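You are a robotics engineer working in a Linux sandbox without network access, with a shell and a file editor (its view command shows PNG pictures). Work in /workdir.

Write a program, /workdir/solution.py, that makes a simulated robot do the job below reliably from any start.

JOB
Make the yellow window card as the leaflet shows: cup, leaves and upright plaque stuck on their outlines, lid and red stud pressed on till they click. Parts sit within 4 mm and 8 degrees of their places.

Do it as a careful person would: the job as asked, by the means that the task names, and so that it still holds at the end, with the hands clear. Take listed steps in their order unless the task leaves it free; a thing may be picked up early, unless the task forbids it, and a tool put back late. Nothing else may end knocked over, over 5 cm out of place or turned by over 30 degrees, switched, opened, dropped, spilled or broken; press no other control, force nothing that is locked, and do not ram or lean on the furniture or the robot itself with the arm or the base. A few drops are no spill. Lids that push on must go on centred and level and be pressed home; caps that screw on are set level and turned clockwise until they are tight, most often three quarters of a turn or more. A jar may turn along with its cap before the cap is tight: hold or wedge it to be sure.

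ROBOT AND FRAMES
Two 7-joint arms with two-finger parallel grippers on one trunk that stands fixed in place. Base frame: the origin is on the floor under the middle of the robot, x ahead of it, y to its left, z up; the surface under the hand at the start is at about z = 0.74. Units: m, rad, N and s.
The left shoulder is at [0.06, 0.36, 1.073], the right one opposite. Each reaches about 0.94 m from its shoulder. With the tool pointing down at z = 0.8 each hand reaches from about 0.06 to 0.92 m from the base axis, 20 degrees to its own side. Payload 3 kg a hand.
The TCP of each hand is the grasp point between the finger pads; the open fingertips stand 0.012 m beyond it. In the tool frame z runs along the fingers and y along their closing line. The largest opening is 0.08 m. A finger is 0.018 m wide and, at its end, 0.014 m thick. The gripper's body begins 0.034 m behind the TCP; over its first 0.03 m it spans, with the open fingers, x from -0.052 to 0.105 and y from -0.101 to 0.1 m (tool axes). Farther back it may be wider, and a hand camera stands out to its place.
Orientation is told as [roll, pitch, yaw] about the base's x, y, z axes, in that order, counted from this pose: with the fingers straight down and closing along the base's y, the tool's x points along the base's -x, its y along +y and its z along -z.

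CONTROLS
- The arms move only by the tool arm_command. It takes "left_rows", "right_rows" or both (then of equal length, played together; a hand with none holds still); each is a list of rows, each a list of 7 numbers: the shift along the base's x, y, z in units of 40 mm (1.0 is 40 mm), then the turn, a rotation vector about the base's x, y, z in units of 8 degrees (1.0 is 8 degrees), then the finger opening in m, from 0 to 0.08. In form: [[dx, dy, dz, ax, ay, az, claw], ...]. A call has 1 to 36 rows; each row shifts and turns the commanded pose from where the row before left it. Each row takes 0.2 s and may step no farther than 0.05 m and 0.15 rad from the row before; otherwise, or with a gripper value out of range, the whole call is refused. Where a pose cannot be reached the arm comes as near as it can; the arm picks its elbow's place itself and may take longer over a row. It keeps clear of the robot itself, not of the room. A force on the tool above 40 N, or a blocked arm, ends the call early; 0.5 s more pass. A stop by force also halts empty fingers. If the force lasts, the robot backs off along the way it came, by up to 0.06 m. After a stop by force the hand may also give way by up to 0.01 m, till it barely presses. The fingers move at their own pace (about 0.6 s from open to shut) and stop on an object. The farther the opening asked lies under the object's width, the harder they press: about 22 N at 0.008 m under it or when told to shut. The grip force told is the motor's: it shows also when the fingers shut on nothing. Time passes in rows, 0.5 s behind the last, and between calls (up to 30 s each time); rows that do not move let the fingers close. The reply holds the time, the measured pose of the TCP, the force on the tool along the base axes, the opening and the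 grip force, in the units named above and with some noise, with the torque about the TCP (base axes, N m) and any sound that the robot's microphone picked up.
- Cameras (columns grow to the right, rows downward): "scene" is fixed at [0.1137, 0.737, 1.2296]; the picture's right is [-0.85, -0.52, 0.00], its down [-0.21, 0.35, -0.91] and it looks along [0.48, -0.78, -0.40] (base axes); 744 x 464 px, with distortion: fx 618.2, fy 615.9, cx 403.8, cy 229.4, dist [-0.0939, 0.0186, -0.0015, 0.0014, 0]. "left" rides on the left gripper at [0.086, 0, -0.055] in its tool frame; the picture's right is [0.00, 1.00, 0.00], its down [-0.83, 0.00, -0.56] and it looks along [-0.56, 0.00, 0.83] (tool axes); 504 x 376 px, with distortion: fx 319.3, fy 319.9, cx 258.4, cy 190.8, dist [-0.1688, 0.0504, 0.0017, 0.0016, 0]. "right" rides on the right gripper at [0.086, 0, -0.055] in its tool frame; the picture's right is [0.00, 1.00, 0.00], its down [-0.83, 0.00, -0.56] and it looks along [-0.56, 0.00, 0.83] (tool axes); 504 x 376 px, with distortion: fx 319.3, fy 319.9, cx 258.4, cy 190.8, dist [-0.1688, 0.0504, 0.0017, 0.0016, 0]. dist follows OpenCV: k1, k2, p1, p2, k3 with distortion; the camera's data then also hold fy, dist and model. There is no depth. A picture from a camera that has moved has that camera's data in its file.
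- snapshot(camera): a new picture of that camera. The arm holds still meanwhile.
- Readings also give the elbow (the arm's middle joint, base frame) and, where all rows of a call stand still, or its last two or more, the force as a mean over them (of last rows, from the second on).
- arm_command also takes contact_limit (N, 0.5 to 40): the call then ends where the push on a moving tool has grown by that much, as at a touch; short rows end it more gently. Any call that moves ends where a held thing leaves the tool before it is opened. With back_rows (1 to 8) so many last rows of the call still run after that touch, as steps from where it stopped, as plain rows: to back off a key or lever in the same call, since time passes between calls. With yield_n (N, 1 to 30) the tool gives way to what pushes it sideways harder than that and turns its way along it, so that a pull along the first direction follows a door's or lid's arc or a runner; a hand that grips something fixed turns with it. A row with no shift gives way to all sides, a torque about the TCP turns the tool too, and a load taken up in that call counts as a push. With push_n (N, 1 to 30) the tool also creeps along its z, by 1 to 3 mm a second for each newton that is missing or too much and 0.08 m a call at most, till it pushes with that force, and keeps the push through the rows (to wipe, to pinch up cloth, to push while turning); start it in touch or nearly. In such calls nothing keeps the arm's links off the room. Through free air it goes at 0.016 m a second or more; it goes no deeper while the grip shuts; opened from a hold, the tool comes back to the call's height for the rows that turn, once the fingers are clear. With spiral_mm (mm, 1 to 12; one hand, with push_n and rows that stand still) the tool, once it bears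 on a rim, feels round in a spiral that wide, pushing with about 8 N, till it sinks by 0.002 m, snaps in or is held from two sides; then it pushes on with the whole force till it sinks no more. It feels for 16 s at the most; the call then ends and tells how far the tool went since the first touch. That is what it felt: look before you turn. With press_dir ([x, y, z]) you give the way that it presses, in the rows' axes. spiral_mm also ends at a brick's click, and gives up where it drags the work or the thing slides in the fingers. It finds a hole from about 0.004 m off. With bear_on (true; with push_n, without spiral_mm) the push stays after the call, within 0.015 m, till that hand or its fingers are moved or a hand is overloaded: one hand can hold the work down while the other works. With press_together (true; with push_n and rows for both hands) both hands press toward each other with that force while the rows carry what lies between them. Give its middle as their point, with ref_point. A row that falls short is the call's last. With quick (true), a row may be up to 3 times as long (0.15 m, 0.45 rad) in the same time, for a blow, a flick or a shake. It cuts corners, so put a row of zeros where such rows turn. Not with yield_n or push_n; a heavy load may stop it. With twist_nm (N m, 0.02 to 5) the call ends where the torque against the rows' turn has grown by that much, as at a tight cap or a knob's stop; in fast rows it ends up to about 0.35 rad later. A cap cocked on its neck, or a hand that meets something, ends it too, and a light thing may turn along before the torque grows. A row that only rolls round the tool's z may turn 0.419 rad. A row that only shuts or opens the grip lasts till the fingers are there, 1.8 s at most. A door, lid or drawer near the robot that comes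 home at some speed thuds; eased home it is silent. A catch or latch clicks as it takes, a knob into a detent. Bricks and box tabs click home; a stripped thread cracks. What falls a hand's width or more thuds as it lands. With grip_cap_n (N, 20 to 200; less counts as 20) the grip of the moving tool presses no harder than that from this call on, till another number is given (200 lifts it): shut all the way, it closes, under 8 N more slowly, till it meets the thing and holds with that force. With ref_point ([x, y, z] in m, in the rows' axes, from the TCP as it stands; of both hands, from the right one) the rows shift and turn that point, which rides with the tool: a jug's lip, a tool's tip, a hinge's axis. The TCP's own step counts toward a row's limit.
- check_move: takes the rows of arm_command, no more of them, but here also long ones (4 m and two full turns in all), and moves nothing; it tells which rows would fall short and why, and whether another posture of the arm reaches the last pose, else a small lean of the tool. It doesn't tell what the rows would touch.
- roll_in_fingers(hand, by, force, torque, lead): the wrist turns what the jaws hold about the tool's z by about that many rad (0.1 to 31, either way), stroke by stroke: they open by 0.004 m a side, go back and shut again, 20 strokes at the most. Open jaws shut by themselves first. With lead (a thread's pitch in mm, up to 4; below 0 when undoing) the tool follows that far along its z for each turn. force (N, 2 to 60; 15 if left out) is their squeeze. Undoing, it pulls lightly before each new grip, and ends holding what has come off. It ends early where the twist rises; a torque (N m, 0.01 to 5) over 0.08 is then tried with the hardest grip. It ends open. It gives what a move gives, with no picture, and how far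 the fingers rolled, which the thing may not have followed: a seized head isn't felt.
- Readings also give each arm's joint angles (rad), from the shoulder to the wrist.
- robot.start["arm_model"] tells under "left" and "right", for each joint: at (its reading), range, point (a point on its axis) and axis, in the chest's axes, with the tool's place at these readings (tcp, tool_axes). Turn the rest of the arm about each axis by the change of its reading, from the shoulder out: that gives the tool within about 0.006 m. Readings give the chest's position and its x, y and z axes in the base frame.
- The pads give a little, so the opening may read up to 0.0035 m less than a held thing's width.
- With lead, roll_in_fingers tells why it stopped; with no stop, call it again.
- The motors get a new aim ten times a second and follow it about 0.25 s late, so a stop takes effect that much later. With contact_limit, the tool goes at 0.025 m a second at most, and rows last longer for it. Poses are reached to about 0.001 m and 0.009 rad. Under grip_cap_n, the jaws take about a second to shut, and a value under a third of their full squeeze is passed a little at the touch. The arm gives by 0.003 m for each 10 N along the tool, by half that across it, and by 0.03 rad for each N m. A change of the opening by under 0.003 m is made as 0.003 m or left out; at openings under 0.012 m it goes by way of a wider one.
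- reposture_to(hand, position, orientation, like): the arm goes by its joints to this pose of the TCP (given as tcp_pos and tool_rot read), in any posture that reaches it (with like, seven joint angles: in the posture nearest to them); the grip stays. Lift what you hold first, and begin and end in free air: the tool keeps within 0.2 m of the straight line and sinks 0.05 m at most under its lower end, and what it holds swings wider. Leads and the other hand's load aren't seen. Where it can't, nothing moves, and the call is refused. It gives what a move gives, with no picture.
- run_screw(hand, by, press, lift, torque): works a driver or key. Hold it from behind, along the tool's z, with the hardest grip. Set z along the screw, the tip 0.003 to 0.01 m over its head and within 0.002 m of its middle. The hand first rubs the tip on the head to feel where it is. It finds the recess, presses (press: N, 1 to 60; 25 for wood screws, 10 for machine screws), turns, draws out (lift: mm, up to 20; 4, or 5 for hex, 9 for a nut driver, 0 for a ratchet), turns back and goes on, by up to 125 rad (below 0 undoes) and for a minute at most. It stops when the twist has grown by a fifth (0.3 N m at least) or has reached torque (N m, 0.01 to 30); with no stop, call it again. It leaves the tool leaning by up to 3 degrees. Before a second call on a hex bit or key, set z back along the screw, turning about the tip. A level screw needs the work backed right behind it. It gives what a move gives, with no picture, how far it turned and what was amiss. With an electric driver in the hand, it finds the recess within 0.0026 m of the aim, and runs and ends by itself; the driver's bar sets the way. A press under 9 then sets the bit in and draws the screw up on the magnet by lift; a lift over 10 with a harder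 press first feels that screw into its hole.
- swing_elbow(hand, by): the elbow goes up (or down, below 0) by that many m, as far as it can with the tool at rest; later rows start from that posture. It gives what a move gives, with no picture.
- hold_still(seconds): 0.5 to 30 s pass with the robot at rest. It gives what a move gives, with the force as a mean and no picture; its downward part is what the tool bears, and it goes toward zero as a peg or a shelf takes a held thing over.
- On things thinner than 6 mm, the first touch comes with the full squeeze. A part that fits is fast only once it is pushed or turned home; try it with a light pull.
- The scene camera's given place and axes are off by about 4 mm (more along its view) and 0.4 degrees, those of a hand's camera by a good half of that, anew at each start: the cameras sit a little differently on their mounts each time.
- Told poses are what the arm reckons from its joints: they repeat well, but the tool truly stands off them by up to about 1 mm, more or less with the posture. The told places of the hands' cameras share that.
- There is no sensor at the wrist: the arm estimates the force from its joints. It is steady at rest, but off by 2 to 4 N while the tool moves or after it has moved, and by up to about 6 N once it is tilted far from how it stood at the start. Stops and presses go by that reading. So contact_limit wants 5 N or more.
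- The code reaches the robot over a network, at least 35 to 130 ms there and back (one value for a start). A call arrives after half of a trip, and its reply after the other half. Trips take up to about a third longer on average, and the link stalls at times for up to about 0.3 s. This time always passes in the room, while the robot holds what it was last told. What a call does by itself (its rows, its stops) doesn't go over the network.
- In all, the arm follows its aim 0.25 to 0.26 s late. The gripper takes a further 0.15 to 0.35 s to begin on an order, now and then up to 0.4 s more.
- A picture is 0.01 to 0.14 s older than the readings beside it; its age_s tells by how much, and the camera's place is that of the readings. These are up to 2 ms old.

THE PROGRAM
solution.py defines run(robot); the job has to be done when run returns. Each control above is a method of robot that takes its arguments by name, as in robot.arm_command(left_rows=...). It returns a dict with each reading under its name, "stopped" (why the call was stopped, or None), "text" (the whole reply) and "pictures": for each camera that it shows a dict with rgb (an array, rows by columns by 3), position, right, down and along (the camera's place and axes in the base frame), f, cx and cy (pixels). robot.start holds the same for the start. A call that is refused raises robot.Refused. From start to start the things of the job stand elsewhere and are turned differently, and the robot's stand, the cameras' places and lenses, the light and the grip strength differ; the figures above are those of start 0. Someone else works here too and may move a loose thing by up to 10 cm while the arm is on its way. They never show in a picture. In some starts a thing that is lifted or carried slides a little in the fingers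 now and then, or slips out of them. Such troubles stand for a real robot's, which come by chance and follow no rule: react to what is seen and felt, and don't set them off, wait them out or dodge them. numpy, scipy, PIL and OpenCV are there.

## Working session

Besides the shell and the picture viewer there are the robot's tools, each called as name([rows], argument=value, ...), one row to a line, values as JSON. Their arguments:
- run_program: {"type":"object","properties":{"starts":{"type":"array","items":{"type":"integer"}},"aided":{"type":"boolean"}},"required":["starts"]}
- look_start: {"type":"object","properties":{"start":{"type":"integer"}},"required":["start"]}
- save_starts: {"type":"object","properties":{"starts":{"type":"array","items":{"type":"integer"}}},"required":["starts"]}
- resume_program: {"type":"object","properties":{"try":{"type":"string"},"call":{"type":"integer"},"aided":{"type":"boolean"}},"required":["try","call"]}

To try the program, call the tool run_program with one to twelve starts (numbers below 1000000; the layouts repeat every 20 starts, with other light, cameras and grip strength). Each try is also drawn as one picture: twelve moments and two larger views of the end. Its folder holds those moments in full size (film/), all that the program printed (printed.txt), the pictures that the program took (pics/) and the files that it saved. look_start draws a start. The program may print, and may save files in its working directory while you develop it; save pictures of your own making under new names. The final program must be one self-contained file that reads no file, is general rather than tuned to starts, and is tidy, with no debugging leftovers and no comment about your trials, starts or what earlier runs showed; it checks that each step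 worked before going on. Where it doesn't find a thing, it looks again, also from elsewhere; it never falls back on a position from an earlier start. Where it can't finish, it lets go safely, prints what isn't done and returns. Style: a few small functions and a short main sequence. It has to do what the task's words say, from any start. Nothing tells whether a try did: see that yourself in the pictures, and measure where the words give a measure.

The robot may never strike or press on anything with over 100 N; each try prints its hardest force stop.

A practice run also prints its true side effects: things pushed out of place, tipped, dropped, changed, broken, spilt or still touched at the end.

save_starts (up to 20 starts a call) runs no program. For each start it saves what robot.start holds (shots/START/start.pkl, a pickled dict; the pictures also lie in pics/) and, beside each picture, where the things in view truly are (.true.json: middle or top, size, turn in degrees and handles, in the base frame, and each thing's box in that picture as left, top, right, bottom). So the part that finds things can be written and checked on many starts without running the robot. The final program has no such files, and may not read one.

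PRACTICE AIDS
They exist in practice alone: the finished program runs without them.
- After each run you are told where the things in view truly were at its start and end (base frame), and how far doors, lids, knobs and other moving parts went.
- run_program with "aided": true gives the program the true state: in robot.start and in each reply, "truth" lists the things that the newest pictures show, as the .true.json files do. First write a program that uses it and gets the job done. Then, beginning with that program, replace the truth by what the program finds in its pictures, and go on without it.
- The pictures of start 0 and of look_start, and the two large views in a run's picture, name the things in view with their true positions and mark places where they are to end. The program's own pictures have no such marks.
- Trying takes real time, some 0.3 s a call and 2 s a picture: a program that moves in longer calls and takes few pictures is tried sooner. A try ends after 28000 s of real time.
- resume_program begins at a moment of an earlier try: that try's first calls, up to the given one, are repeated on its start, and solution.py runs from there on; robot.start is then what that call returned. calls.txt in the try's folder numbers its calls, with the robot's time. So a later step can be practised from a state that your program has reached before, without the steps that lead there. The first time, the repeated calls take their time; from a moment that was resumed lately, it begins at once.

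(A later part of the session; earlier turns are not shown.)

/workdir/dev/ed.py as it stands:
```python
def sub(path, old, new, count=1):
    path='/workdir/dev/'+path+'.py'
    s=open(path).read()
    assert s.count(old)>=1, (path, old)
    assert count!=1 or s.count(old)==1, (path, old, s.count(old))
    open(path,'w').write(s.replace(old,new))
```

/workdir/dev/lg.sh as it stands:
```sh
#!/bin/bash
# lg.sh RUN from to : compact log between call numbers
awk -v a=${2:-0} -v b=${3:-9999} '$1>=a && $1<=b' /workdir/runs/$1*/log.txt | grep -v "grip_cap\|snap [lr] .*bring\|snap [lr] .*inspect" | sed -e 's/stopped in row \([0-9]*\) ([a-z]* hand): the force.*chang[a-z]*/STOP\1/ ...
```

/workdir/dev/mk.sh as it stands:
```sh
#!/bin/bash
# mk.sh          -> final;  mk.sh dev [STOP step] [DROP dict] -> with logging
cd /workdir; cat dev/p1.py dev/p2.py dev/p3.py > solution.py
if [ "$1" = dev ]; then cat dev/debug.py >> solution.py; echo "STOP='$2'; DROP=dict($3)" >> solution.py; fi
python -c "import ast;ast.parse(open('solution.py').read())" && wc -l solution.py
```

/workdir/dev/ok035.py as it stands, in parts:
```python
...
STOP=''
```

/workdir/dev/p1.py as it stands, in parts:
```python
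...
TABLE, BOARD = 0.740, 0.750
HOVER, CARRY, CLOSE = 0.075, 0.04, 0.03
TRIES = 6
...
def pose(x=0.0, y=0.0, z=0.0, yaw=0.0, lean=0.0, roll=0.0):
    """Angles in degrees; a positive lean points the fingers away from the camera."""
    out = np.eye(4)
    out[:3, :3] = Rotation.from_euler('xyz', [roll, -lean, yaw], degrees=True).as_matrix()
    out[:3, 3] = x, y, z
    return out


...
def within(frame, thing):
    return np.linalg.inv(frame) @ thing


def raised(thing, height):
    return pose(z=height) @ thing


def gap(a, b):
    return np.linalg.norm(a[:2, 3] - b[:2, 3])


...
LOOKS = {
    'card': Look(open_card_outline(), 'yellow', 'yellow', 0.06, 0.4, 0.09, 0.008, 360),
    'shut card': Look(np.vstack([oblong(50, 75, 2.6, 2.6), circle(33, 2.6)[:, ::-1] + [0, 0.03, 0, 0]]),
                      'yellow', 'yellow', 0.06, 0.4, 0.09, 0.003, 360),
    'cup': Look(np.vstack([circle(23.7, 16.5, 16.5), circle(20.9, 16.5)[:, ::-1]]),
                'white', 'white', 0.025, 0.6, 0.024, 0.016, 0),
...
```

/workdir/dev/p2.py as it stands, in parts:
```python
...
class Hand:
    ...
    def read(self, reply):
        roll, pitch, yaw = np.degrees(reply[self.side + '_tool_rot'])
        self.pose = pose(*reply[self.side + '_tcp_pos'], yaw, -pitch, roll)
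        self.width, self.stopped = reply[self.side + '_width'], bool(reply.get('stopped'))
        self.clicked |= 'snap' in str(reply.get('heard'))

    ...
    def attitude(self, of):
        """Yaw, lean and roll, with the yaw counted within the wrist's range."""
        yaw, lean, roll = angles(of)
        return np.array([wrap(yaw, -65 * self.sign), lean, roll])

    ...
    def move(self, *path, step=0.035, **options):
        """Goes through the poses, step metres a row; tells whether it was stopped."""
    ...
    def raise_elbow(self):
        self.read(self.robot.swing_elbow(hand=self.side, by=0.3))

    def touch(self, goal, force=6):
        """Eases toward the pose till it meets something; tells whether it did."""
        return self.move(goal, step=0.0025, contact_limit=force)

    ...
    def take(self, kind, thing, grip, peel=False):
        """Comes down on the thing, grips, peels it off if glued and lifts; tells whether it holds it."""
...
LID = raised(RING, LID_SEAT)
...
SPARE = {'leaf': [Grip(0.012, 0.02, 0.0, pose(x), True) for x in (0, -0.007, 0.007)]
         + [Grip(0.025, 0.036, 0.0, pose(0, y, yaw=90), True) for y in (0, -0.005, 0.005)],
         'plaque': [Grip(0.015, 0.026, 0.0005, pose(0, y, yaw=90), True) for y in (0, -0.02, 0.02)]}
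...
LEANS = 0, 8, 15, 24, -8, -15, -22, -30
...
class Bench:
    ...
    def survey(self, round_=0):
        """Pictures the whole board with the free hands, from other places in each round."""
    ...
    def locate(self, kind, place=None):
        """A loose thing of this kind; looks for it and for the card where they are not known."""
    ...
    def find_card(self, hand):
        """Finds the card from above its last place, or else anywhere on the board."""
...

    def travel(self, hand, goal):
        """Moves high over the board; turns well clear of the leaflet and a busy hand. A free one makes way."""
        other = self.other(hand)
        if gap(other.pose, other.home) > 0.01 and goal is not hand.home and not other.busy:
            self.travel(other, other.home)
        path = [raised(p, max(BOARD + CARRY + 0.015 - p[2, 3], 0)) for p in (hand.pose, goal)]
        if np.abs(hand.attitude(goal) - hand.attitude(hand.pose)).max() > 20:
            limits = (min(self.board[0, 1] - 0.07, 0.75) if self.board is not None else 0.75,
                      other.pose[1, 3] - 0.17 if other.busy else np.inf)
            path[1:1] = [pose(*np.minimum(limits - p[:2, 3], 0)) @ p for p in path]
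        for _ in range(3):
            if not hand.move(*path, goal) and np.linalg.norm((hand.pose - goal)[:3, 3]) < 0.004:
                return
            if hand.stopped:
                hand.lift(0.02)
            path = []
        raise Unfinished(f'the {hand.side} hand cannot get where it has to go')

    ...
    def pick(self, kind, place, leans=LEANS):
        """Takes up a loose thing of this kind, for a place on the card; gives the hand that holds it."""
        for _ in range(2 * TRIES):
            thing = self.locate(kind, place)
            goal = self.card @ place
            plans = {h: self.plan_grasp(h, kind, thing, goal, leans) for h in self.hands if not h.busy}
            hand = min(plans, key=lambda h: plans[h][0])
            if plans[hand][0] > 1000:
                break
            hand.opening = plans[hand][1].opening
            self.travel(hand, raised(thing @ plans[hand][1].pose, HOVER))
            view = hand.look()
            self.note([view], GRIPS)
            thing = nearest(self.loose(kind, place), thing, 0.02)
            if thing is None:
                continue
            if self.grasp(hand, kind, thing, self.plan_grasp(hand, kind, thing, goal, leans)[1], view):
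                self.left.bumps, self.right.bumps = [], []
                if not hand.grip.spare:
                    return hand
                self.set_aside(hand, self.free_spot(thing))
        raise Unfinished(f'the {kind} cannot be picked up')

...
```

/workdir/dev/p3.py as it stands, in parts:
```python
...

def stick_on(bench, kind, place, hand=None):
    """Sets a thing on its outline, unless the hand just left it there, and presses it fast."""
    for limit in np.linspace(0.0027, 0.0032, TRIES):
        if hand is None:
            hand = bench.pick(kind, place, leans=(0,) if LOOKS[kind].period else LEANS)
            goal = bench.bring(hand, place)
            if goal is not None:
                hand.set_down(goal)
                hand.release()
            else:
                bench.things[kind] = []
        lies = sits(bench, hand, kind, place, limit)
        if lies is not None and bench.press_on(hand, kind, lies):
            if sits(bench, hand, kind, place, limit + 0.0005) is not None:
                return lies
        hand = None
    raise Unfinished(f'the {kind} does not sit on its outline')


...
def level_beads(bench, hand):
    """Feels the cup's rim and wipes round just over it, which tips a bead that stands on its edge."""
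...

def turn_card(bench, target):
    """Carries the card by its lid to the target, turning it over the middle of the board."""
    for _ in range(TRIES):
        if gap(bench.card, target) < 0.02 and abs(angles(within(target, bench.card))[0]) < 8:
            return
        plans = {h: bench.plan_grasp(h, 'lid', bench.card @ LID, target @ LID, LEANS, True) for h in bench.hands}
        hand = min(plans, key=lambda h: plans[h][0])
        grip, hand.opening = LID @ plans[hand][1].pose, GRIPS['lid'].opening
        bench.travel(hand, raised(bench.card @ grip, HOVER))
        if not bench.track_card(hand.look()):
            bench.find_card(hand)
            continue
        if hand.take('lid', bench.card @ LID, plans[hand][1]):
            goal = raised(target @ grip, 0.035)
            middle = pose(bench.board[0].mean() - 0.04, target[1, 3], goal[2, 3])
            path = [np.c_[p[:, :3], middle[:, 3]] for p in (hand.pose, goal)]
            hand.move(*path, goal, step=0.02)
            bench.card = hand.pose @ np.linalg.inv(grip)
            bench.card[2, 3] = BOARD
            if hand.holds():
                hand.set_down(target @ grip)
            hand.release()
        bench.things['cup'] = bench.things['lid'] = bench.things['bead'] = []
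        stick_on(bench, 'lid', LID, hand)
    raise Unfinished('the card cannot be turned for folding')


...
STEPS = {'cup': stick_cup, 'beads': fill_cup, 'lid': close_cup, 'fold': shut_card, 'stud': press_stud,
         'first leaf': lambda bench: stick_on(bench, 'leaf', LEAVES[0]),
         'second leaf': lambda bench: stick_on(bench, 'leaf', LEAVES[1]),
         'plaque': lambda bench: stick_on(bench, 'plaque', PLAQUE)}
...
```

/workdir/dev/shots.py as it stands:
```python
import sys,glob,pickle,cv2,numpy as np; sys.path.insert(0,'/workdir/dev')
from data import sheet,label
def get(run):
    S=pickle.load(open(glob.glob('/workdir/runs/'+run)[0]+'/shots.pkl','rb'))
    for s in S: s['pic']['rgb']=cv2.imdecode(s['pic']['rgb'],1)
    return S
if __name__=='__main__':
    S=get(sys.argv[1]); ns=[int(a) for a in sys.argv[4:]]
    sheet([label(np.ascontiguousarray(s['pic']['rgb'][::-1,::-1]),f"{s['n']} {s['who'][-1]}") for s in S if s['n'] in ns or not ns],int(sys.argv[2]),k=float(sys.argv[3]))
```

```bash
cd /workdir && dev/lg.sh 054_start335 60 120 700 | grep -v "snap"; dev/lg.sh 054_start343 230 275 200 | grep -v snap
```

```text
61 check_hold True cup [0.86, 0.89, 0.23] [0.5 -0.3 -14.6][0 0.2 0.1] Terr[0.5 0.2 1.2] yaw-106.0 tilt1
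61 track_card True 0.46 [713.9 78.6 751.8][37.9 0.2 -0.2] Terr[0.8 -0.4 1.8] yaw38.0
63     l c6 z 0.7673 w 0.0464 F [-1.8, 0.2, 1.9] STOP6  
69 track_card True 0.74 [713.6 78.4 751.6][37.9 0.3 -0.2] Terr[0.5 -0.6 1.6] yaw38.0
69 inspect cup 1.0 [-0.3 0.2 -0.1][-37.9 -0.8 -0.2]Terr[-0.2 0.1 1.7] yaw-106.0
72     l c6 z 0.7798 w 0.0353 F [-0.9, -0.3, -1.2] STOP8  
73     l {'push_n': 10} z 0.7801 w 0.0357 F [-5.7, 0.9, 11.4]  
76 track_card True 0.72 [713.8 78.5 751.7][38.0 0.4 -0.2] Terr[-0.2 -0.5 1.7] yaw38.0
76 inspect cup 1.0 [-0.3 0.3 0][-38.0 -0.8 -0.2]Terr[0 0.2 1.9] yaw-106.0
76 === step beads
82     l c8 z 0.7668 w 0.0315 F [-2.5, 0.5, 0.3]  
84 grasp True left bead [845.4 223.0 749.9][0 0 0] grip [0. 8. 0.] 
86 check_hold True bead [0.65, 0.15, 0.33] [-1.5 0 -17.0][0 -8.2 0] Terr[1.8 0.3 0.1] yaw157.0 tilt1
86 track_card True 0.62 [713.8 78.7 751.6][38.0 0.3 -0.2] Terr[-0.2 -0.4 1.6] yaw38.0
88 check_hold True bead [0.62, 0.65, 0.3] [-1.8 -0.2 -17.2][0 -8.7 0] Terr[1.6 0 -0.5] yaw157.0
88 track_card True 0.52 [713.9 78.8 751.7][38.1 0.4 -0.2] Terr[-0.1 -0.2 1.7] yaw38.0
90     l c6 z 0.7812 w 0.0144 F [-1.8, 0.2, 0.3] STOP7  
97 track_card True 0.74 [713.6 78.4 751.7][38.1 0.4 -0.2] Terr[-0.4 -0.6 1.7] yaw38.0
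97 inspect bead 0.57 [-11.0 1.0 0][0 0 0]Terr[1.4 0 1.3] yaw157.0
103     l c8 z 0.7592 w 0.0315 F [-2.0, 0.9, -1.0]  
105 grasp True left bead [871.1 25.9 739.9][0 0 0] grip [160. -30.   0.] 
109 MISSED [697.7 110.3 824.3][18.1 -29.6 -0.1] at [710.8 84.6 816.6][-53.9 -29.8 -0.1] strain 0 [0.482, 1.351, 04, 0.497, -0.192, 1.759, -0.466] t: 170.5 left_tcp_pos: [0.7108, 0.0846, 0.8166] left_tool_rot: [002, 0.52, -0.941] left_wrist_force: [-3.1, 0.5, 0.6] left_wrist_torque: [0.01, -0.42, 01] left_width: 0.0144 left_gripper_force: 24.5 left_joint angles: [0.482, 1.351, 04, 0.497, -0.192, 1.759, -0.466] left_elbow: [0.3512, 0.211, 1.0609] left hand out of reach, approached as far as the arm can: row 1 (row 1: the arm is stretched; short by 0.001 m and 0.052 rad) right_tcp_pos: [0.3801, -0.3501, 0.9994] right_tool_rot: [0.00
111     l c6 z 0.7857 w 0.0144 F [-1.2, -0.7, 0.9] STOP10 
233 track_card True 0.75 [624.2 -31.5 752.4][-90.1 0.5 -0.2] Terr[0.2 0.5 2.4] yaw-90.0
233 inspect leaf 1.0 [0.1 -0.2 -0.1][179.7 0.5 0.1]Terr[0 -0.5 1.5] yaw-125.0
236     r c6 z 0.7708 w 0 F [0.6, -1.7, 0.3] STOP7 
237     r {'push_n': 10} z 0.7703 w 0 F [-0.2, -2.9, 9.0]  
240 track_card True 0.75 [625.3 -30.7 752.4][-90.2 0.5 -0.3] Terr[0.3 0.3 2.4] yaw-90.0
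240 inspect leaf 1.0 [0.1 -0.2 -0.1][-179.9 0.5 0.1]Terr[0.2 -0.5 1.4] yaw-125.0
240 === step second leaf
246     r c8 z 0.7726 w 0.0281 F [0.8, -1.5, 0.4]  
248 grasp True right leaf [680.0 -135.0 759.9][90.0 0 0] grip [ 0. -0.  0.] 
250 check_hold True leaf [0.75, 0.78, 0.62] [-1.4 -0.4 -13.2][-0.3 -0.8 0] Terr[-0.6 0.5 1.9] yaw125.0 tilt1
250 track_card True 0.59 [624.7 -30.2 752.8][-90.2 0.5 -0.2] Terr[-0.3 0.9 2.8] yaw-90.0
252 check_hold True leaf [0.66, 0.72, 0.06] [-1.1 -0.9 -13.3][-0.4 -1.2 0.1] Terr[-0.6 -0.4 1.3] yaw125.0 tilt1
252 track_card True 0.43 [624.7 -30.4 752.7][-90.2 0.5 -0.1] Terr[-0.3 0.6 2.7] yaw-90.0
254     r c6 z 0.7679 w 0.0113 F [0.1, -0.7, 1.5] STOP7 
260 track_card True 0.73 [625.1 -30.0 752.8][-90.2 0.6 -0.3] Terr[-0.8 0.1 2.8] yaw-90.0
260 inspect leaf 1.0 [-0.2 -0.3 0][-179.8 0.4 -0.6]Terr[-1.2 0.1 2.2] yaw125.0
263     r c6 z 0.771 w 0 F [0.5, -0.8, 1.3] STOP8 
264     r {'push_n': 10} z 0.7705 w 0 F [0.9, -0.3, 8.0]  
267 track_card True 0.74 [625.6 -29.5 753.0][-90.2 0.7 -0.3] Terr[-0.4 0.5 3.0] yaw-90.0
267 inspect leaf 1.0 [-0.2 -0.3 0][179.9 0.4 -0.6]Terr[-0.8 0.6 2.4] yaw125.0
267 === step plaque
273     r c8 z 0.7717 w 0.0696 F [-0.9, -1.8, 0.7]  
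275 grasp True right plaque [599.9 -170.1 759.0][0 0 0] grip [ 0. -0.  0.] 
```

```bash
cd /workdir && cat > solution.py <<'E'
import numpy as np
def show(t,d): print(t,d['right_tcp_pos'],np.round(np.degrees(d['right_tool_rot'])),d['right_joint angles'],d['right_elbow'],d.get('stopped'))
def run(robot):
    show('start',robot.start)
    d=robot.swing_elbow(hand='right',by=0.3); show('swung',d)
    p=np.array(d['right_tcp_pos']); g=np.array([.38,-.35,1.0]); r=-np.array(d['right_tool_rot'])
    d=robot.arm_command(right_rows=[[*map(float,(g-p)/10/.04),*map(float,np.degrees(r)/80),.08]]*10); show('home',d)
    d=robot.swing_elbow(hand='right',by=0.3); show('swung',d)
E
```

```text
(no output)
```

resume_program(try="053_start343", call=315)

```text
start 343: the program ran to its end; ended at 513 s after 3 calls; force stops 0; side effects: none; picture: runs/055_start343/film.png
truly, at the start (base frame, m): yellow window card middle [0.59, 0.058, 0.754], turned -8.0 degrees; shaker cup middle [0.537, 0.296, 0.758], turned -99.0 degrees; gold shaker bead middle [0.518, 0.381, 0.754], turned 140.0 degrees; gold shaker bead middle [0.561, 0.421, 0.754], turned -76.0 degrees; gold shaker bead middle [0.763, 0.331, 0.744], turned -125.0 degrees; stick-on leaf middle [0.68, -0.135, 0.761], turned -90.0 degrees; stick-on leaf middle [0.68, -0.205, 0.761], turned -90.0 degrees; stick-on plaque middle [0.6, -0.17, 0.761], turned -90.0 degrees; shaker lid middle [0.7, 0.364, 0.755], turned 28.0 degrees; red press stud middle [0.722, -0.001, 0.755], turned 100.0 degrees; yellow window card cover middle [0.491, 0.063, 0.76], turned to 11.0 degrees (shut 180.0, open 0.0); pink project board middle [0.59, 0.065, 0.749], turned -90.0 degrees
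truly, at the end (base frame, m): yellow window card middle [0.621, -0.034, 0.758], turned -88.0 degrees; shaker cup middle [0.652, -0.033, 0.762], turned -177.0 degrees; gold shaker bead middle [0.645, -0.025, 0.761], turned 66.0 degrees; gold shaker bead middle [0.662, -0.037, 0.761], turned -150.0 degrees; gold shaker bead middle [0.646, -0.041, 0.761], turned 158.0 degrees; stick-on leaf middle [0.593, -0.046, 0.752], turned 132.0 degrees; stick-on leaf middle [0.594, -0.018, 0.761], turned -124.0 degrees; stick-on plaque middle [0.6, -0.17, 0.761], turned -90.0 degrees; shaker lid middle [0.652, -0.033, 0.769], turned -50.0 degrees; red press stud middle [0.602, -0.071, 0.763], turned -164.0 degrees; pink project board middle [0.59, 0.065, 0.749], turned -90.0 degrees
truly, parts that move: yellow window card cover turns from 180 (shut) to 0 (open) degrees: 11 at the start, 11 to 180.1 on the way, 179.7 at the end
start [0.5805, -0.1202, 1.0101] [ 0. 28.  0.] [1.103, 0.609, -0.932, 1.59, 0.546, 1.689, 0.065] [0.219, -0.1931, 1.3041] None
swung [0.5807, -0.1202, 1.0097] [-0. 28. -0.] [0.597, 0.429, -0.271, 1.613, 0.258, 1.585, 0.265] [0.2412, -0.2641, 1.3269] None
home [0.3801, -0.3498, 0.9995] [0. 0. 0.] [0.36, -0.67, -0.353, 2.859, -0.267, 0.944, 0.237] [-0.0569, -0.4339, 1.369] None
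swung [0.3798, -0.3497, 0.9998] [-0.  0.  0.] [0.222, -0.648, -0.204, 2.861, -0.155, 0.929, 0.15] [-0.0591, -0.404, 1.3741] None
```

```bash
cd /workdir && cat > solution.py <<'E'
import numpy as np
def show(t,d): print(t,d['t'],d['right_tcp_pos'],d['right_width'],d['right_wrist_force'],d.get('stopped'),[(x['centre'],x['tilt']) for x in d.get('truth') or [] if 'leaf' in x['name'] and x['centre'][0]<.7])
def run(robot):
    print(robot.start['text'][:900].replace('\n',' '))
E
```

```text
(no output)
```

resume_program(try="053_start343", call=256)

```text
start 343: the program ran to its end; ended at 391 s after 0 calls; force stops 0; side effects: wcard cover is still touched; picture: runs/056_start343/film.png
truly, at the start (base frame, m): yellow window card middle [0.59, 0.058, 0.754], turned -8.0 degrees; shaker cup middle [0.537, 0.296, 0.758], turned -99.0 degrees; gold shaker bead middle [0.518, 0.381, 0.754], turned 140.0 degrees; gold shaker bead middle [0.561, 0.421, 0.754], turned -76.0 degrees; gold shaker bead middle [0.763, 0.331, 0.744], turned -125.0 degrees; stick-on leaf middle [0.68, -0.135, 0.761], turned -90.0 degrees; stick-on leaf middle [0.68, -0.205, 0.761], turned -90.0 degrees; stick-on plaque middle [0.6, -0.17, 0.761], turned -90.0 degrees; shaker lid middle [0.7, 0.364, 0.755], turned 28.0 degrees; red press stud middle [0.722, -0.001, 0.755], turned 100.0 degrees; yellow window card cover middle [0.491, 0.063, 0.76], turned to 11.0 degrees (shut 180.0, open 0.0); pink project board middle [0.59, 0.065, 0.749], turned -90.0 degrees
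truly, at the end (base frame, m): yellow window card middle [0.625, -0.032, 0.758], turned -90.0 degrees; shaker cup middle [0.656, -0.032, 0.762], turned -178.0 degrees; gold shaker bead middle [0.649, -0.024, 0.762], turned 65.0 degrees; gold shaker bead middle [0.665, -0.036, 0.762], turned -151.0 degrees; gold shaker bead middle [0.648, -0.04, 0.762], turned 157.0 degrees; stick-on leaf middle [0.593, -0.046, 0.752], turned 132.0 degrees; stick-on leaf middle [0.598, -0.016, 0.759], turned -125.0 degrees; stick-on plaque middle [0.6, -0.17, 0.761], turned -90.0 degrees; shaker lid middle [0.656, -0.032, 0.769], turned -51.0 degrees; red press stud middle [0.605, -0.069, 0.763], turned -165.0 degrees; yellow window card cover middle [0.616, -0.032, 0.756], turned to 180.1 degrees (shut 180.0, open 0.0); pink project board middle [0.59, 0.065, 0.749], turned -90.0 degrees; window card leaflet middle [0.928, -0.016, 0.873], turned -108.0 degrees
truly, parts that move: yellow window card cover turns from 180 (shut) to 0 (open) degrees: 11 at the start, 11 to 180.1 on the way, 180.1 at the end
t: 391.4 left_tcp_pos: [0.3802, 0.3499, 1.0005] left_tool_rot: [0.002, -0.002, -0.003] left_wrist_force: [0.8, 0.8, 2.0] left_wrist_torque: [-0.06, 0.18, 0.05] left_width: 0.0 left_gripper_force: 20.3 left_joint angles: [-0.271, -0.668, 0.325, 2.861, 0.244, 0.937, -0.162] left_elbow: [-0.0631, 0.299, 1.3691] right_tcp_pos: [0.5915, -0.0445, 0.7708] right_tool_rot: [-0.004, -0.021, -0.937] right_wrist_force: [-0.8, -1.6, -0.2] right_wrist_torque: [0.16, -0.11, 0.04] right_width: 0.0 right_gripper_force: 20.7 right_joint angles: [0.927, 0.737, -0.386, 1.906, 0.433, 0.585, 1.203] right_elbow: [0.2458, -0.1639, 1.2559] right joints allow a turn about the tool's z of: [1.222, -5.76] chest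 position: [-0.0, -0.0, 1.0729] chest axes: [[1.0, 0.0, 0.0001], [0.0, 1.0, 0.0], [-0.0001, 0.0, 1.0]] stopped in row 7 (right hand): the held thing left the tool; the commanded pose is now the measured one
```

```bash
cd /workdir && sed -n 252,259p runs/053_start343/calls.txt; ls runs/053_start343; cat >> solution.py <<'E'
def run(robot):
    show('start',robot.start)
    for i in range(7):
        d=robot.arm_command(right_rows=[[0,0,-.002/.04,0,0,0,0]],contact_limit=6); show(i,d)
        if d['stopped']: break
E
```

```text
252 386.7 s snapshot
253 388.2 s arm_command
254 388.3 s snapshot
255 389.6 s arm_command
256 391.4 s arm_command
257 392.4 s arm_command
258 394.0 s arm_command
259 395.4 s arm_command
calls.txt
film
film.png
log.txt
pics
printed.txt
shots.pkl
solution.py
```

resume_program(try="053_start343", call=255, aided=true)

```text
start 343: the program ran to its end; ended at 395 s after 7 calls; force stops 0; side effects: wcard cover is still touched; wcard leaf0 is still touched; picture: runs/057_start343/film.png
truly, at the start (base frame, m): yellow window card middle [0.59, 0.058, 0.754], turned -8.0 degrees; shaker cup middle [0.537, 0.296, 0.758], turned -99.0 degrees; gold shaker bead middle [0.518, 0.381, 0.754], turned 140.0 degrees; gold shaker bead middle [0.561, 0.421, 0.754], turned -76.0 degrees; gold shaker bead middle [0.763, 0.331, 0.744], turned -125.0 degrees; stick-on leaf middle [0.68, -0.135, 0.761], turned -90.0 degrees; stick-on leaf middle [0.68, -0.205, 0.761], turned -90.0 degrees; stick-on plaque middle [0.6, -0.17, 0.761], turned -90.0 degrees; shaker lid middle [0.7, 0.364, 0.755], turned 28.0 degrees; red press stud middle [0.722, -0.001, 0.755], turned 100.0 degrees; yellow window card cover middle [0.491, 0.063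, 0.76], turned to 11.0 degrees (shut 180.0, open 0.0); pink project board middle [0.59, 0.065, 0.749], turned -90.0 degrees
truly, at the end (base frame, m): yellow window card middle [0.623, -0.033, 0.754], turned -89.0 degrees; shaker cup middle [0.654, -0.032, 0.759], turned -177.0 degrees; gold shaker bead middle [0.65, -0.025, 0.759], turned 65.0 degrees; gold shaker bead middle [0.666, -0.036, 0.759], turned -151.0 degrees; gold shaker bead middle [0.647, -0.042, 0.759], turned 155.0 degrees; stick-on leaf middle [0.59, -0.046, 0.756], turned 126.0 degrees; stick-on leaf middle [0.596, -0.017, 0.755], turned -124.0 degrees; stick-on plaque middle [0.6, -0.17, 0.761], turned -90.0 degrees; shaker lid middle [0.654, -0.032, 0.766], turned -51.0 degrees; red press stud middle [0.604, -0.07, 0.758], turned -164.0 degrees; yellow window card cover middle [0.615, -0.033, 0.752], turned to 180.1 degrees (shut 180.0, open 0.0); pink project board middle [0.59, 0.065, 0.749], turned -90.0 degrees; window card leaflet middle [0.928, -0.016, 0.873], turned -108.0 degrees
truly, parts that move: yellow window card cover turns from 180 (shut) to 0 (open) degrees: 11 at the start, 11 to 180.1 on the way, 180.1 at the end
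start 389.6 [0.5906, -0.0465, 0.7763] 0.011 [-0.1, 0.1, 0.3] None [([0.59, -0.046, 0.766], 1), ([0.596, -0.017, 0.756], 0)]
0 390.3 [0.5906, -0.0464, 0.7745] 0.011 [0.0, -0.2, -0.5] None [([0.59, -0.046, 0.764], 1), ([0.596, -0.017, 0.756], 0)]
1 391.1 [0.5906, -0.0464, 0.7724] 0.011 [0.1, -1.0, -1.0] None [([0.59, -0.046, 0.762], 1), ([0.596, -0.017, 0.756], 0)]
2 391.9 [0.5904, -0.0466, 0.7705] 0.011 [0.5, -0.1, 0.3] None [([0.59, -0.046, 0.76], 1), ([0.596, -0.017, 0.756], 0)]
3 392.8 [0.5906, -0.0465, 0.7682] 0.011 [1.0, 0.0, 0.4] None [([0.59, -0.046, 0.758], 1), ([0.596, -0.017, 0.756], 0)]
4 393.6 [0.5905, -0.0463, 0.7665] 0.011 [1.0, -0.5, -0.3] None [([0.59, -0.046, 0.756], 1), ([0.596, -0.017, 0.756], 0)]
5 394.4 [0.591, -0.0463, 0.7659] 0.011 [1.3, -0.6, 2.5] None [([0.59, -0.046, 0.755], 1), ([0.596, -0.017, 0.755], 0)]
6 395.4 [0.5911, -0.0461, 0.7661] 0.011 [0.8, -0.8, 0.9] stopped in row 1 (right hand): the force on the tool changed by as much as was asked; the commanded pose now lies on the row's line, as far along as the tool got [([0.59, -0.046, 0.756], 1), ([0.596, -0.017, 0.755], 0)]
```

```bash
cd /workdir && cat > solution.py <<'E'
import numpy as np
def show(t,d): print(t,d['t'],d['right_tcp_pos'],d['right_width'],d['right_wrist_force'],(d.get('stopped') or '')[:70],[(x['centre'],x['tilt']) for x in d.get('truth') or [] if 'leaf' in x['name'] and x['centre'][1]<-.03 and x['centre'][0]<.7])
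def run(robot):
    d=robot.start
    for i in range(10):
        step=.00225 if i<8 else .001; n=round(.018/step)
        d=robot.arm_command(right_rows=[[0,0,-step/.04,0,0,0,0]]*n+[[0]*7],contact_limit=6); show(i,d)
        if d['right_width']<.005: break
        d=robot.arm_command(right_rows=[[0,0,(.7763-d['right_tcp_pos'][2])/.04,0,0,0,0]]+[[0]*7])
E
```

```text
(no output)
```

resume_program(try="053_start343", call=255, aided=true)

```text
start 343: the program ran to its end; ended at 424 s after 20 calls; force stops 0; side effects: wcard leaf0 is still touched; picture: runs/058_start343/film.png
truly, at the start (base frame, m): yellow window card middle [0.59, 0.058, 0.754], turned -8.0 degrees; shaker cup middle [0.537, 0.296, 0.758], turned -99.0 degrees; gold shaker bead middle [0.518, 0.381, 0.754], turned 140.0 degrees; gold shaker bead middle [0.561, 0.421, 0.754], turned -76.0 degrees; gold shaker bead middle [0.763, 0.331, 0.744], turned -125.0 degrees; stick-on leaf middle [0.68, -0.135, 0.761], turned -90.0 degrees; stick-on leaf middle [0.68, -0.205, 0.761], turned -90.0 degrees; stick-on plaque middle [0.6, -0.17, 0.761], turned -90.0 degrees; shaker lid middle [0.7, 0.364, 0.755], turned 28.0 degrees; red press stud middle [0.722, -0.001, 0.755], turned 100.0 degrees; yellow window card cover middle [0.491, 0.063, 0.76], turned to 11.0 degrees (shut 180.0, open 0.0); pink project board middle [0.59, 0.065, 0.749], turned -90.0 degrees
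truly, at the end (base frame, m): yellow window card middle [0.624, -0.032, 0.754], turned -89.0 degrees; shaker cup middle [0.655, -0.031, 0.759], turned -177.0 degrees; gold shaker bead middle [0.651, -0.024, 0.759], turned 65.0 degrees; gold shaker bead middle [0.667, -0.035, 0.759], turned -151.0 degrees; gold shaker bead middle [0.648, -0.041, 0.759], turned 155.0 degrees; stick-on leaf middle [0.59, -0.046, 0.765], turned 126.0 degrees; stick-on leaf middle [0.597, -0.016, 0.756], turned -124.0 degrees; stick-on plaque middle [0.6, -0.17, 0.761], turned -90.0 degrees; shaker lid middle [0.655, -0.032, 0.766], turned -51.0 degrees; red press stud middle [0.605, -0.069, 0.758], turned -165.0 degrees; yellow window card cover middle [0.616, -0.032, 0.753], turned to 179.7 degrees (shut 180.0, open 0.0); pink project board middle [0.59, 0.065, 0.749], turned -90.0 degrees; window card leaflet middle [0.928, -0.016, 0.873], turned -108.0 degrees
truly, parts that move: yellow window card cover turns from 180 (shut) to 0 (open) degrees: 11 at the start, 11 to 180.1 on the way, 179.7 at the end
0 391.6 [0.5905, -0.0457, 0.7662] 0.011 [0.3, -2.7, 0.2] stopped in row 7 (right hand): the force on the tool changed by as muc [([0.59, -0.045, 0.756], 1)]
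1 394.7 [0.5904, -0.0456, 0.7663] 0.011 [-0.2, -1.1, 0.6] stopped in row 7 (right hand): the force on the tool changed by as muc [([0.59, -0.045, 0.756], 1)]
2 397.9 [0.5913, -0.0452, 0.766] 0.011 [0.3, -1.0, 1.0] stopped in row 8 (right hand): the force on the tool changed by as muc [([0.591, -0.045, 0.756], 1)]
3 401.0 [0.5906, -0.0455, 0.7663] 0.011 [0.7, -0.6, 1.3] stopped in row 8 (right hand): the force on the tool changed by as muc [([0.59, -0.045, 0.756], 1)]
4 404.1 [0.5912, -0.0455, 0.7661] 0.011 [-0.4, -0.4, 0.4] stopped in row 7 (right hand): the force on the tool changed by as muc [([0.59, -0.045, 0.756], 1)]
5 407.3 [0.5909, -0.0455, 0.7661] 0.011 [-0.8, -1.8, 0.8] stopped in row 8 (right hand): the force on the tool changed by as muc [([0.59, -0.045, 0.756], 1)]
6 410.4 [0.5913, -0.0457, 0.7661] 0.011 [1.5, -0.6, -0.5] stopped in row 8 (right hand): the force on the tool changed by as muc [([0.59, -0.045, 0.756], 1)]
7 413.6 [0.5915, -0.0456, 0.766] 0.011 [0.3, -0.6, 1.4] stopped in row 8 (right hand): the force on the tool changed by as muc [([0.591, -0.045, 0.756], 1)]
8 418.2 [0.5913, -0.0455, 0.7659] 0.011 [0.7, -1.4, 0.2] stopped in row 15 (right hand): the force on the tool changed by as mu [([0.591, -0.045, 0.756], 1)]
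9 422.7 [0.5911, -0.0458, 0.7661] 0.011 [-0.5, -1.6, 0.3] stopped in row 14 (right hand): the force on the tool changed by as mu [([0.59, -0.045, 0.756], 1)]
```

```bash
cd /workdir && python - <<'E'
import sys; sys.path.insert(0,'dev')
from ed import sub
sub('p2',"return self.move(goal, step=0.0025, contact_limit=force)","return self.move(goal, step=0.0016, contact_limit=force)")
sub('p2','''    def travel(self, hand, goal):
        """Moves high over the board; turns well clear of the leaflet and a busy hand. A free one makes way."""
        other = self.other(hand)
        if gap(other.pose, other.home) > 0.01 and goal is not hand.home and not other.busy:
            self.travel(other, other.home)
        path = [raised(p, max(BOARD + CARRY + 0.015 - p[2, 3], 0)) for p in (hand.pose, goal)]
        if np.abs(hand.attitude(goal) - hand.attitude(hand.pose)).max() > 20:
            limits = (min(self.board[0, 1] - 0.07, 0.75) if self.board is not None else 0.75,
                      other.pose[1, 3] - 0.17 if other.busy else np.inf)
            path[1:1] = [pose(*np.minimum(limits - p[:2, 3], 0)) @ p for p in path]
''','''    def turning_place(self, hand, at):
        """The pose drawn in to where the hand turns freely: within reach, clear of the leaflet and a busy hand."""
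        other, arm = self.other(hand), at[:2, 3] - hand.shoulder[:2]
        reach = 0.77 - 0.207 * np.linalg.norm(at[:2, 2])
        limits = (np.inf if self.board is None else self.board[0, 1] - 0.07,
                  other.pose[1, 3] - 0.17 if other.busy else np.inf)
        return pose(*np.minimum(hand.shoulder[:2] + arm * min(reach / np.linalg.norm(arm), 1), limits) - at[:2, 3]) @ at

    def travel(self, hand, goal):
        """Moves high over the board; the other hand makes way unless it is busy."""
        other = self.other(hand)
        if goal is hand.home:
            hand.raise_elbow()
        elif gap(other.pose, other.home) > 0.01 and not other.busy:
            self.travel(other, other.home)
        path = [raised(p, max(BOARD + CARRY + 0.015 - p[2, 3], 0)) for p in (hand.pose, goal)]
        if np.abs(hand.attitude(goal) - hand.attitude(hand.pose)).max() > 20:
            path[1:1] = [self.turning_place(hand, p) for p in path]
''')
sub('p2',"""        for _ in range(2 * TRIES):
            thing = self.locate(kind, place)""","""        for attempt in range(1, 2 * TRIES):
            thing = self.locate(kind, place)""")
sub('p2',"if plans[hand][0] > 1000:","if plans[hand][0] > 1000 / attempt:")
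sub('p3','''def stick_on(bench, kind, place, hand=None):''','''def fetch(bench, kind, place):
    """Picks the thing up. A leaf or plaque that is wedged on the card or hidden by it is tipped out first."""
    if kind not in SPARE:
        return bench.pick(kind, place)
    for hand in bench.right, bench.left:
        with suppress(Unfinished):
            return bench.pick(kind, place, leans=(0,))
        carry_card(bench, pose(y=-0.12 * hand.sign) @ bench.card, tipper=hand)
        bench.survey()
    return bench.pick(kind, place, leans=(0,))


def stick_on(bench, kind, place, hand=None):''')
sub('p3',"hand = bench.pick(kind, place, leans=(0,) if LOOKS[kind].period else LEANS)","hand = fetch(bench, kind, place)")
sub('p3','''def turn_card(bench, target):
    """Carries the card by its lid to the target, turning it over the middle of the board."""
''','''def tip_out(hand):
    """Tilts the held card toward the hand's side, so that what lies loose on it slides off."""
    level = raised(hand.pose, 0.035)
    about = pose(*level[:3, 3])
    hand.move(level, about @ pose(roll=-60 * hand.sign) @ within(about, level))
    hand.move(level)


def carry_card(bench, target, tipper=None):
    """Carries the card by its lid to the target, turning it over the middle of the board."""
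    hands, leans = ([tipper], (0,)) if tipper else (bench.hands, LEANS)
''')
sub('p3',"target @ LID, LEANS, True) for h in bench.hands}","target @ LID, leans, True) for h in hands}")
sub('p3',"""        if hand.take('lid', bench.card @ LID, plans[hand][1]):
""","""        if hand.take('lid', bench.card @ LID, plans[hand][1]):
            if tipper:
                tip_out(hand)
""")
sub('p3',"the card cannot be turned for folding","the card cannot be moved")
sub('p3',"        turn_card(bench, target)","        carry_card(bench, target)")
E
cat >> dev/debug.py <<'E'
_run4=run
def run(robot):
    if STOP.startswith('from:'):
        global mounting_error
        mounting_error=lambda side,_: np.array(STATE['mount'][side]); robot.start['pictures']={'left':'left','right':'right'}
        for n in list(STEPS)[:list(STEPS).index(STOP[5:])]: del STEPS[n]
        first=STEPS[STOP[5:]]
        def begin(b):
            b.board,b.card,b.card_kind=np.array(STATE['board']),np.array(STATE['card']),STATE['card_kind']
            b.rails=[(k,np.array(t)) for k,t in STATE['rails']]
            for h in b.hands: h.opening=h.width if h.width>.003 else 0
            if STOP[5:]=='lid': b.find_card(b.left); level_beads(b,b.left)
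            b.survey(); first(b)
        STEPS[STOP[5:]]=begin
    _run4(robot)
E
cat > dev/res.sh <<'E'
#!/bin/bash
# res.sh 053_start337 CALL 'second leaf' [drops] : build a solution.py for resume_program (CALL must be an arm_command, hands empty)
cd /workdir; dev/mk.sh dev "from:$3" "$4"
python - "$1" "$2" >> solution.py <<'P'
import sys; sys.path.insert(0,'/workdir/dev')
from shots import get
exec(open('/workdir/dev/p1.py').read())
S=get(sys.argv[1]); s=[s for s in S if s['n']<=int(sys.argv[2])][-1]
seen={(x['name'][9:],tuple(x['centre'])) for a in S[:4] for x in a['truth'] if 'stick-on' in x['name']}
print('STATE=',dict(mount={a['side']:a['mount'].tolist() for a in S},board=s['board'].tolist(),card=s['card'].tolist(),card_kind=s['card_kind'],
  rails=[(k,pose(*c[:2],.753,90*(k=='leaf')).tolist()) for k,c in seen]))
P
E
chmod +x dev/res.sh; dev/res.sh 053_start337 248 'second leaf'
```

```text
1290 solution.py
```

resume_program(try="053_start337", call=248, aided=true)

```text
start 337: the program ran to its end; ended at 777 s after 228 calls; force stops 0; side effects: none; picture: runs/059_start337/film.png
truly, at the start (base frame, m): yellow window card middle [0.493, 0.051, 0.754], turned 114.0 degrees; shaker cup middle [0.732, 0.421, 0.758], turned -67.0 degrees; gold shaker bead middle [0.589, 0.402, 0.754], turned 174.0 degrees; gold shaker bead middle [0.549, 0.192, 0.754], turned -114.0 degrees; gold shaker bead middle [0.471, 0.205, 0.754], turned -34.0 degrees; stick-on leaf middle [0.68, -0.135, 0.761], turned -90.0 degrees; stick-on leaf middle [0.68, -0.205, 0.761], turned -90.0 degrees; stick-on plaque middle [0.6, -0.17, 0.761], turned -90.0 degrees; shaker lid middle [0.699, 0.056, 0.755], turned -111.0 degrees; red press stud middle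 [0.49, -0.22, 0.755], turned 93.0 degrees; yellow window card cover middle [0.542, -0.036, 0.76], turned to 11.0 degrees (shut 180.0, open 0.0); pink project board middle [0.59, 0.065, 0.749], turned -90.0 degrees; window card leaflet middle [0.922, 0.053, 0.873], turned -97.0 degrees
truly, at the end (base frame, m): yellow window card middle [0.627, 0.09, 0.754], turned -90.0 degrees; shaker cup middle [0.656, 0.09, 0.759], turned 93.0 degrees; gold shaker bead middle [0.655, 0.093, 0.759], turned -36.0 degrees; gold shaker bead middle [0.65, 0.078, 0.759], turned 42.0 degrees; gold shaker bead middle [0.666, 0.082, 0.759], turned 134.0 degrees; stick-on leaf middle [0.595, 0.076, 0.756], turned -54.0 degrees; stick-on leaf middle [0.6, 0.107, 0.756], turned -125.0 degrees; stick-on plaque middle [0.565, 0.09, 0.756], turned -89.0 degrees; shaker lid middle [0.656, 0.09, 0.766], turned 59.0 degrees; red press stud middle [0.607, 0.053, 0.758], turned -176.0 degrees; yellow window card cover middle [0.618, 0.09, 0.753], turned to 179.7 degrees (shut 180.0, open 0.0); pink project board middle [0.59, 0.065, 0.749], turned -90.0 degrees
truly, parts that move: yellow window card cover turns from 180 (shut) to 0 (open) degrees: 11 at the start, 11 to 180.1 on the way, 179.7 at the end
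The card is made.
```

```bash
cd /workdir && dev/lg.sh 059_start337 0 200 130 | grep -v "snap\|track_card\|repost\|c8\|c6\|push_n\|check_hold"; dev/res.sh 053_start343 261 'second leaf'
```

```text
0 === step second leaf
12 survey {'cup': 0, 'lid': 1, 'bead': 2, 'stud': 1, 'leaf': 2, 'plaque': 1} card [622.9 -31.4 751.0][-89.6 0.6 0.2]
19 grasp False right leaf [624.2 -51.2 756.0][-1.6 0 0] grip [ 0. -0.  0.] SPARE
28 grasp False left leaf [625.8 -50.2 755.3][-2.2 0 0] grip [ 0. -0.  0.] 
35 grasp False left leaf [626.7 -49.4 754.7][-0.7 0 0] grip [-90.  -0.   0.] SPARE
44 grasp False right leaf [626.4 -50.6 754.8][-1.9 0 0] grip [ 0. -0.  0.] SPARE
51 grasp False right leaf [627.7 -50.3 753.5][176.5 0 0] grip [-90.  -0.   0.] SPARE
60 grasp False left leaf [627.6 -48.8 754.3][-1.3 0 0] grip [ 0. -0.  0.] SPARE
69 STOPTEXT stopped in row 12 (right hand): the arm was blocked; the commanded pose is now the measured one [0.6541, 0238, 0.8488]
69     r {} z 0.8488 w 0.0542 F [-1.9, 1.1, 1.5] stopped in row 12 (right hand): the arm was blocked; the com 
79 inspect lid 1.0 [0.7 -0.1 -0.1][89.5 0.7 0.3]Terr[-0.2 0 1.2] yaw59.0
86 inspect lid 1.0 [0.7 0 -0.1][89.5 1.3 0.4]Terr[0.4 -0.4 1.4] yaw59.0
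98 survey {'cup': 0, 'lid': 1, 'bead': 3, 'stud': 1, 'leaf': 1, 'plaque': 1} card [624.2 89.2 751.2][-89.5 0.2 0.2]
110 survey {'cup': 0, 'lid': 1, 'bead': 3, 'stud': 1, 'leaf': 1, 'plaque': 1} card [624.1 89.2 751.2][-89.5 0.2 0.2]
128 set_aside [640.0 -67.4 750.0][0 0 0]
128 turn leaf [630.4 -67.4 750.0][105.3 0 0] edge True -> [([0.651, 057, 0.752], -49.0, 180), ([0.598, 0.106, 0.756], -125.0, 0)]
138 survey {'cup': 1, 'lid': 1, 'bead': 3, 'stud': 1, 'leaf': 1, 'plaque': 1} card [623.9 89.3 751.9][-89.5 0.2 0.2]
149     l c10 z 0.9146 w 0.0402 F [-6.1, -3.7, 3.4]  
155 hand_over left leaf 0.025 min elbow y -0.452
166 set_aside [560.0 -30.0 750.0][0 0 0]
166 turn leaf [651.1 -57.5 750.0][40.7 0 0] edge False -> [([0.561, 03, 0.752], -90.0, 0), ([0.598, 0.106, 0.756], -125.0, 0)]
174 grasp True left leaf [560.5 -27.9 754.5][89.6 0 0] grip [180.  -0.   0.] 
186 inspect leaf 1.0 [1.0 0 0][179.8 0.3 -0.7]Terr[-1.2 0.2 1.5] yaw-54.0
193 inspect leaf 1.0 [1.0 -0.1 0][179.8 0.3 -0.8]Terr[-1.1 0.4 1.4] yaw-54.0
193 === step plaque
1290 solution.py
```

resume_program(try="053_start343", call=261, aided=true)

```text
start 343: the program ran to its end; ended at 1058 s after 392 calls; force stops 0; side effects: wcard leaf0 on the floor; picture: runs/060_start343/film.png
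truly, at the start (base frame, m): yellow window card middle [0.59, 0.058, 0.754], turned -8.0 degrees; shaker cup middle [0.537, 0.296, 0.758], turned -99.0 degrees; gold shaker bead middle [0.518, 0.381, 0.754], turned 140.0 degrees; gold shaker bead middle [0.561, 0.421, 0.754], turned -76.0 degrees; gold shaker bead middle [0.763, 0.331, 0.744], turned -125.0 degrees; stick-on leaf middle [0.68, -0.135, 0.761], turned -90.0 degrees; stick-on leaf middle [0.68, -0.205, 0.761], turned -90.0 degrees; stick-on plaque middle [0.6, -0.17, 0.761], turned -90.0 degrees; shaker lid middle [0.7, 0.364, 0.755], turned 28.0 degrees; red press stud middle [0.722, -0.001, 0.755], turned 100.0 degrees; yellow window card cover middle [0.491, 0.063, 0.76], turned to 11.0 degrees (shut 180.0, open 0.0); pink project board middle [0.59, 0.065, 0.749], turned -90.0 degrees
truly, at the end (base frame, m): yellow window card middle [0.62, -0.028, 0.754], turned -89.0 degrees; shaker cup middle [0.641, -0.026, 0.76], turned -175.0 degrees; gold shaker bead middle [0.638, -0.021, 0.76], turned 66.0 degrees; gold shaker bead middle [0.653, -0.028, 0.759], turned -143.0 degrees; gold shaker bead middle [0.636, -0.038, 0.76], turned 157.0 degrees; stick-on leaf middle [0.378, -0.351, 0.003], turned -180.0 degrees; stick-on leaf middle [0.593, -0.012, 0.756], turned -124.0 degrees; stick-on plaque middle [0.6, -0.17, 0.761], turned -90.0 degrees; shaker lid middle [0.641, -0.027, 0.767], turned -48.0 degrees; red press stud middle [0.601, -0.066, 0.758], turned -164.0 degrees; pink project board middle [0.59, 0.065, 0.749], turned -90.0 degrees
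truly, parts that move: yellow window card cover turns from 180 (shut) to 0 (open) degrees: 11 at the start, 11 to 180.1 on the way, 179.7 at the end
Not done: second leaf, plaque (the lid does not sit on its outline).
```

```bash
cd /workdir; dev/lg.sh 060_start343 0 260 170 | grep -v "snap\|repost\|push_n" | head -90; grep STOPTEXT runs/059_start337/log.txt runs/060_start343/log.txt | cut -c1-330
```

```text
0 === step second leaf
9     r {} z 1.0409 w 0.0799 F [0.6, -2.3, -1.5]  thud
12 survey {'cup': 0, 'lid': 1, 'bead': 3, 'stud': 1, 'leaf': 1, 'plaque': 1} card [623.4 -32.8 750.9][-89.0 0.6 0.1]
24 survey {'cup': 0, 'lid': 1, 'bead': 3, 'stud': 1, 'leaf': 1, 'plaque': 1} card [623.3 -33.0 750.9][-89.1 0.5 0.1]
38 survey {'cup': 0, 'lid': 1, 'bead': 3, 'stud': 1, 'leaf': 1, 'plaque': 1} card [623.1 -33.5 751.7][-89.2 -0.2 0.2]
50 survey {'cup': 0, 'lid': 1, 'bead': 3, 'stud': 1, 'leaf': 1, 'plaque': 1} card [623.1 -33.5 751.7][-89.2 -0.2 0.2]
62 survey {'cup': 1, 'lid': 1, 'bead': 3, 'stud': 1, 'leaf': 1, 'plaque': 1} card [623.1 -32.9 750.9][-89.0 0.5 0.1]
76 survey {'cup': 1, 'lid': 1, 'bead': 3, 'stud': 1, 'leaf': 1, 'plaque': 1} card [623.1 -33.2 751.5][-89.2 -0.2 0.1]
88 survey {'cup': 1, 'lid': 1, 'bead': 3, 'stud': 1, 'leaf': 1, 'plaque': 1} card [623.1 -33.2 751.5][-89.2 -0.2 0.1]
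90 track_card True 0.54 [622.5 -32.8 753.1][-89.2 0.2 0] Terr[-0.5 -0.8 3.1] yaw-89.0
92     r c8 z 0.7767 w 0.072 F [-0.7, -1.6, 0.6]  
99     r c6 z 0.777 w 0.0547 F [0.7, -0.9, 0.5] STOP10 
105 track_card True 0.46 [622.9 86.6 752.0][-89.3 0.1 0.8] Terr[-1.1 -0.4 2.0] yaw-90.0
105 inspect lid 0.8 [-0.6 2.2 -0.1][89.3 1.1 0.4]Terr[0.8 -0.4 1.6] yaw-51.0
108     r c6 z 0.784 w 0 F [1.0, 0.2, 1.4] STOP11 
112 track_card True 0.54 [623.6 87.5 753.0][-89.6 0.3 0.3] Terr[-0.5 -0.5 3.0] yaw-90.0
112 inspect lid 1.0 [-0.4 1.4 -0.1][89.6 -1.2 0.1]Terr[0 -0.9 2.4] yaw-51.0
124 survey {'cup': 0, 'lid': 1, 'bead': 3, 'stud': 2, 'leaf': 1, 'plaque': 1} card [624.5 88.3 751.4][-89.4 0.3 0.2]
136 survey {'cup': 0, 'lid': 1, 'bead': 3, 'stud': 1, 'leaf': 1, 'plaque': 1} card [624.5 88.1 751.4][-89.4 0.3 0.2]
152 survey {'cup': 0, 'lid': 1, 'bead': 3, 'stud': 1, 'leaf': 1, 'plaque': 1} card [624.5 88.2 751.9][-89.4 0.2 0.2]
164 survey {'cup': 0, 'lid': 1, 'bead': 3, 'stud': 1, 'leaf': 1, 'plaque': 1} card [624.3 88.0 751.4][-89.4 0.7 0.2]
180 survey {'cup': 0, 'lid': 1, 'bead': 3, 'stud': 1, 'leaf': 1, 'plaque': 1} card [624.2 88.0 751.5][-89.4 0.3 0.3]
198 survey {'cup': 0, 'lid': 1, 'bead': 3, 'stud': 1, 'leaf': 1, 'plaque': 1} card [624.3 88.3 752.0][-89.5 0.2 0.2]
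210 survey {'cup': 0, 'lid': 1, 'bead': 3, 'stud': 1, 'leaf': 1, 'plaque': 1} card [624.3 87.6 751.3][-89.4 0.6 0.1]
214 track_card True 0.55 [623.5 88.5 752.3][-89.5 0.6 0] Terr[-0.5 0.5 2.3] yaw-90.0
216     l c8 z 0.7763 w 0.0718 F [1.9, -0.3, 3.4]  
223     l c6 z 0.7763 w 0.0547 F [1.0, -0.6, 1.7] STOP10 
229 track_card True 0.55 [624.1 -32.4 752.3][-89.5 0.6 0.1] Terr[-0.9 0.6 2.3] yaw-90.0
229 inspect lid 0.65 
237     r c8 z 0.776 w 0.0715 F [0.5, -1.0, -0.4]  
240 track_card True 0.39 [616.4 -32.1 752.7][-89.5 0.7 -0.1] Terr[-8.6 0 2.7] yaw-89.0
240 grasp True right lid [655.7 -32.8 762.7][0 -0.6 -0.1] grip [ 0. -0.  0.] 
242 check_hold True lid [1.0, 0.75, 0.15] [-0.4 0.3 -12.8][0 -0.5 -0.1] Terr[0 -0.3 2.2] yaw-50.0 tilt1
242 track_card True 0.44 [616.4 -31.7 753.0][-89.5 0.7 -0.1] Terr[-8.6 0.3 3.0] yaw-89.0
244 check_hold True lid [1.0, 1.0, 0.1] [-0.5 0.2 -12.5][0 -0.5 0] Terr[-0.3 -0.2 1.8] yaw-50.0 tilt1
244 track_card True 0.36 [615.2 -31.9 752.7][-89.4 0.7 -0.1] Terr[-9.8 0.1 2.7] yaw-89.0
246     r c6 z 0.7756 w 0.0547 F [1.1, -2.1, 0.4] STOP9 
252 track_card True 0.59 [622.9 -31.7 753.1][-89.5 0.6 -0.1] Terr[-1.1 0.3 3.1] yaw-89.0
252 inspect lid 0.7 [0.2 -7.3 -0.1][89.5 2.3 0.2]Terr[0.4 -0.5 2.3] yaw-50.0
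258     r c8 z 0.7778 w 0.0718 F [0, -2.1, -1.3]  
runs/059_start337/log.txt:69 STOPTEXT stopped in row 12 (right hand): the arm was blocked; the commanded pose is now the measured one [0.6541, -0.0238, 0.8488] [-0.532, 1.11, 1.035, 1.899, 0.234, 0.361, -0.168] [0.356, -0.452, 1.176]
```

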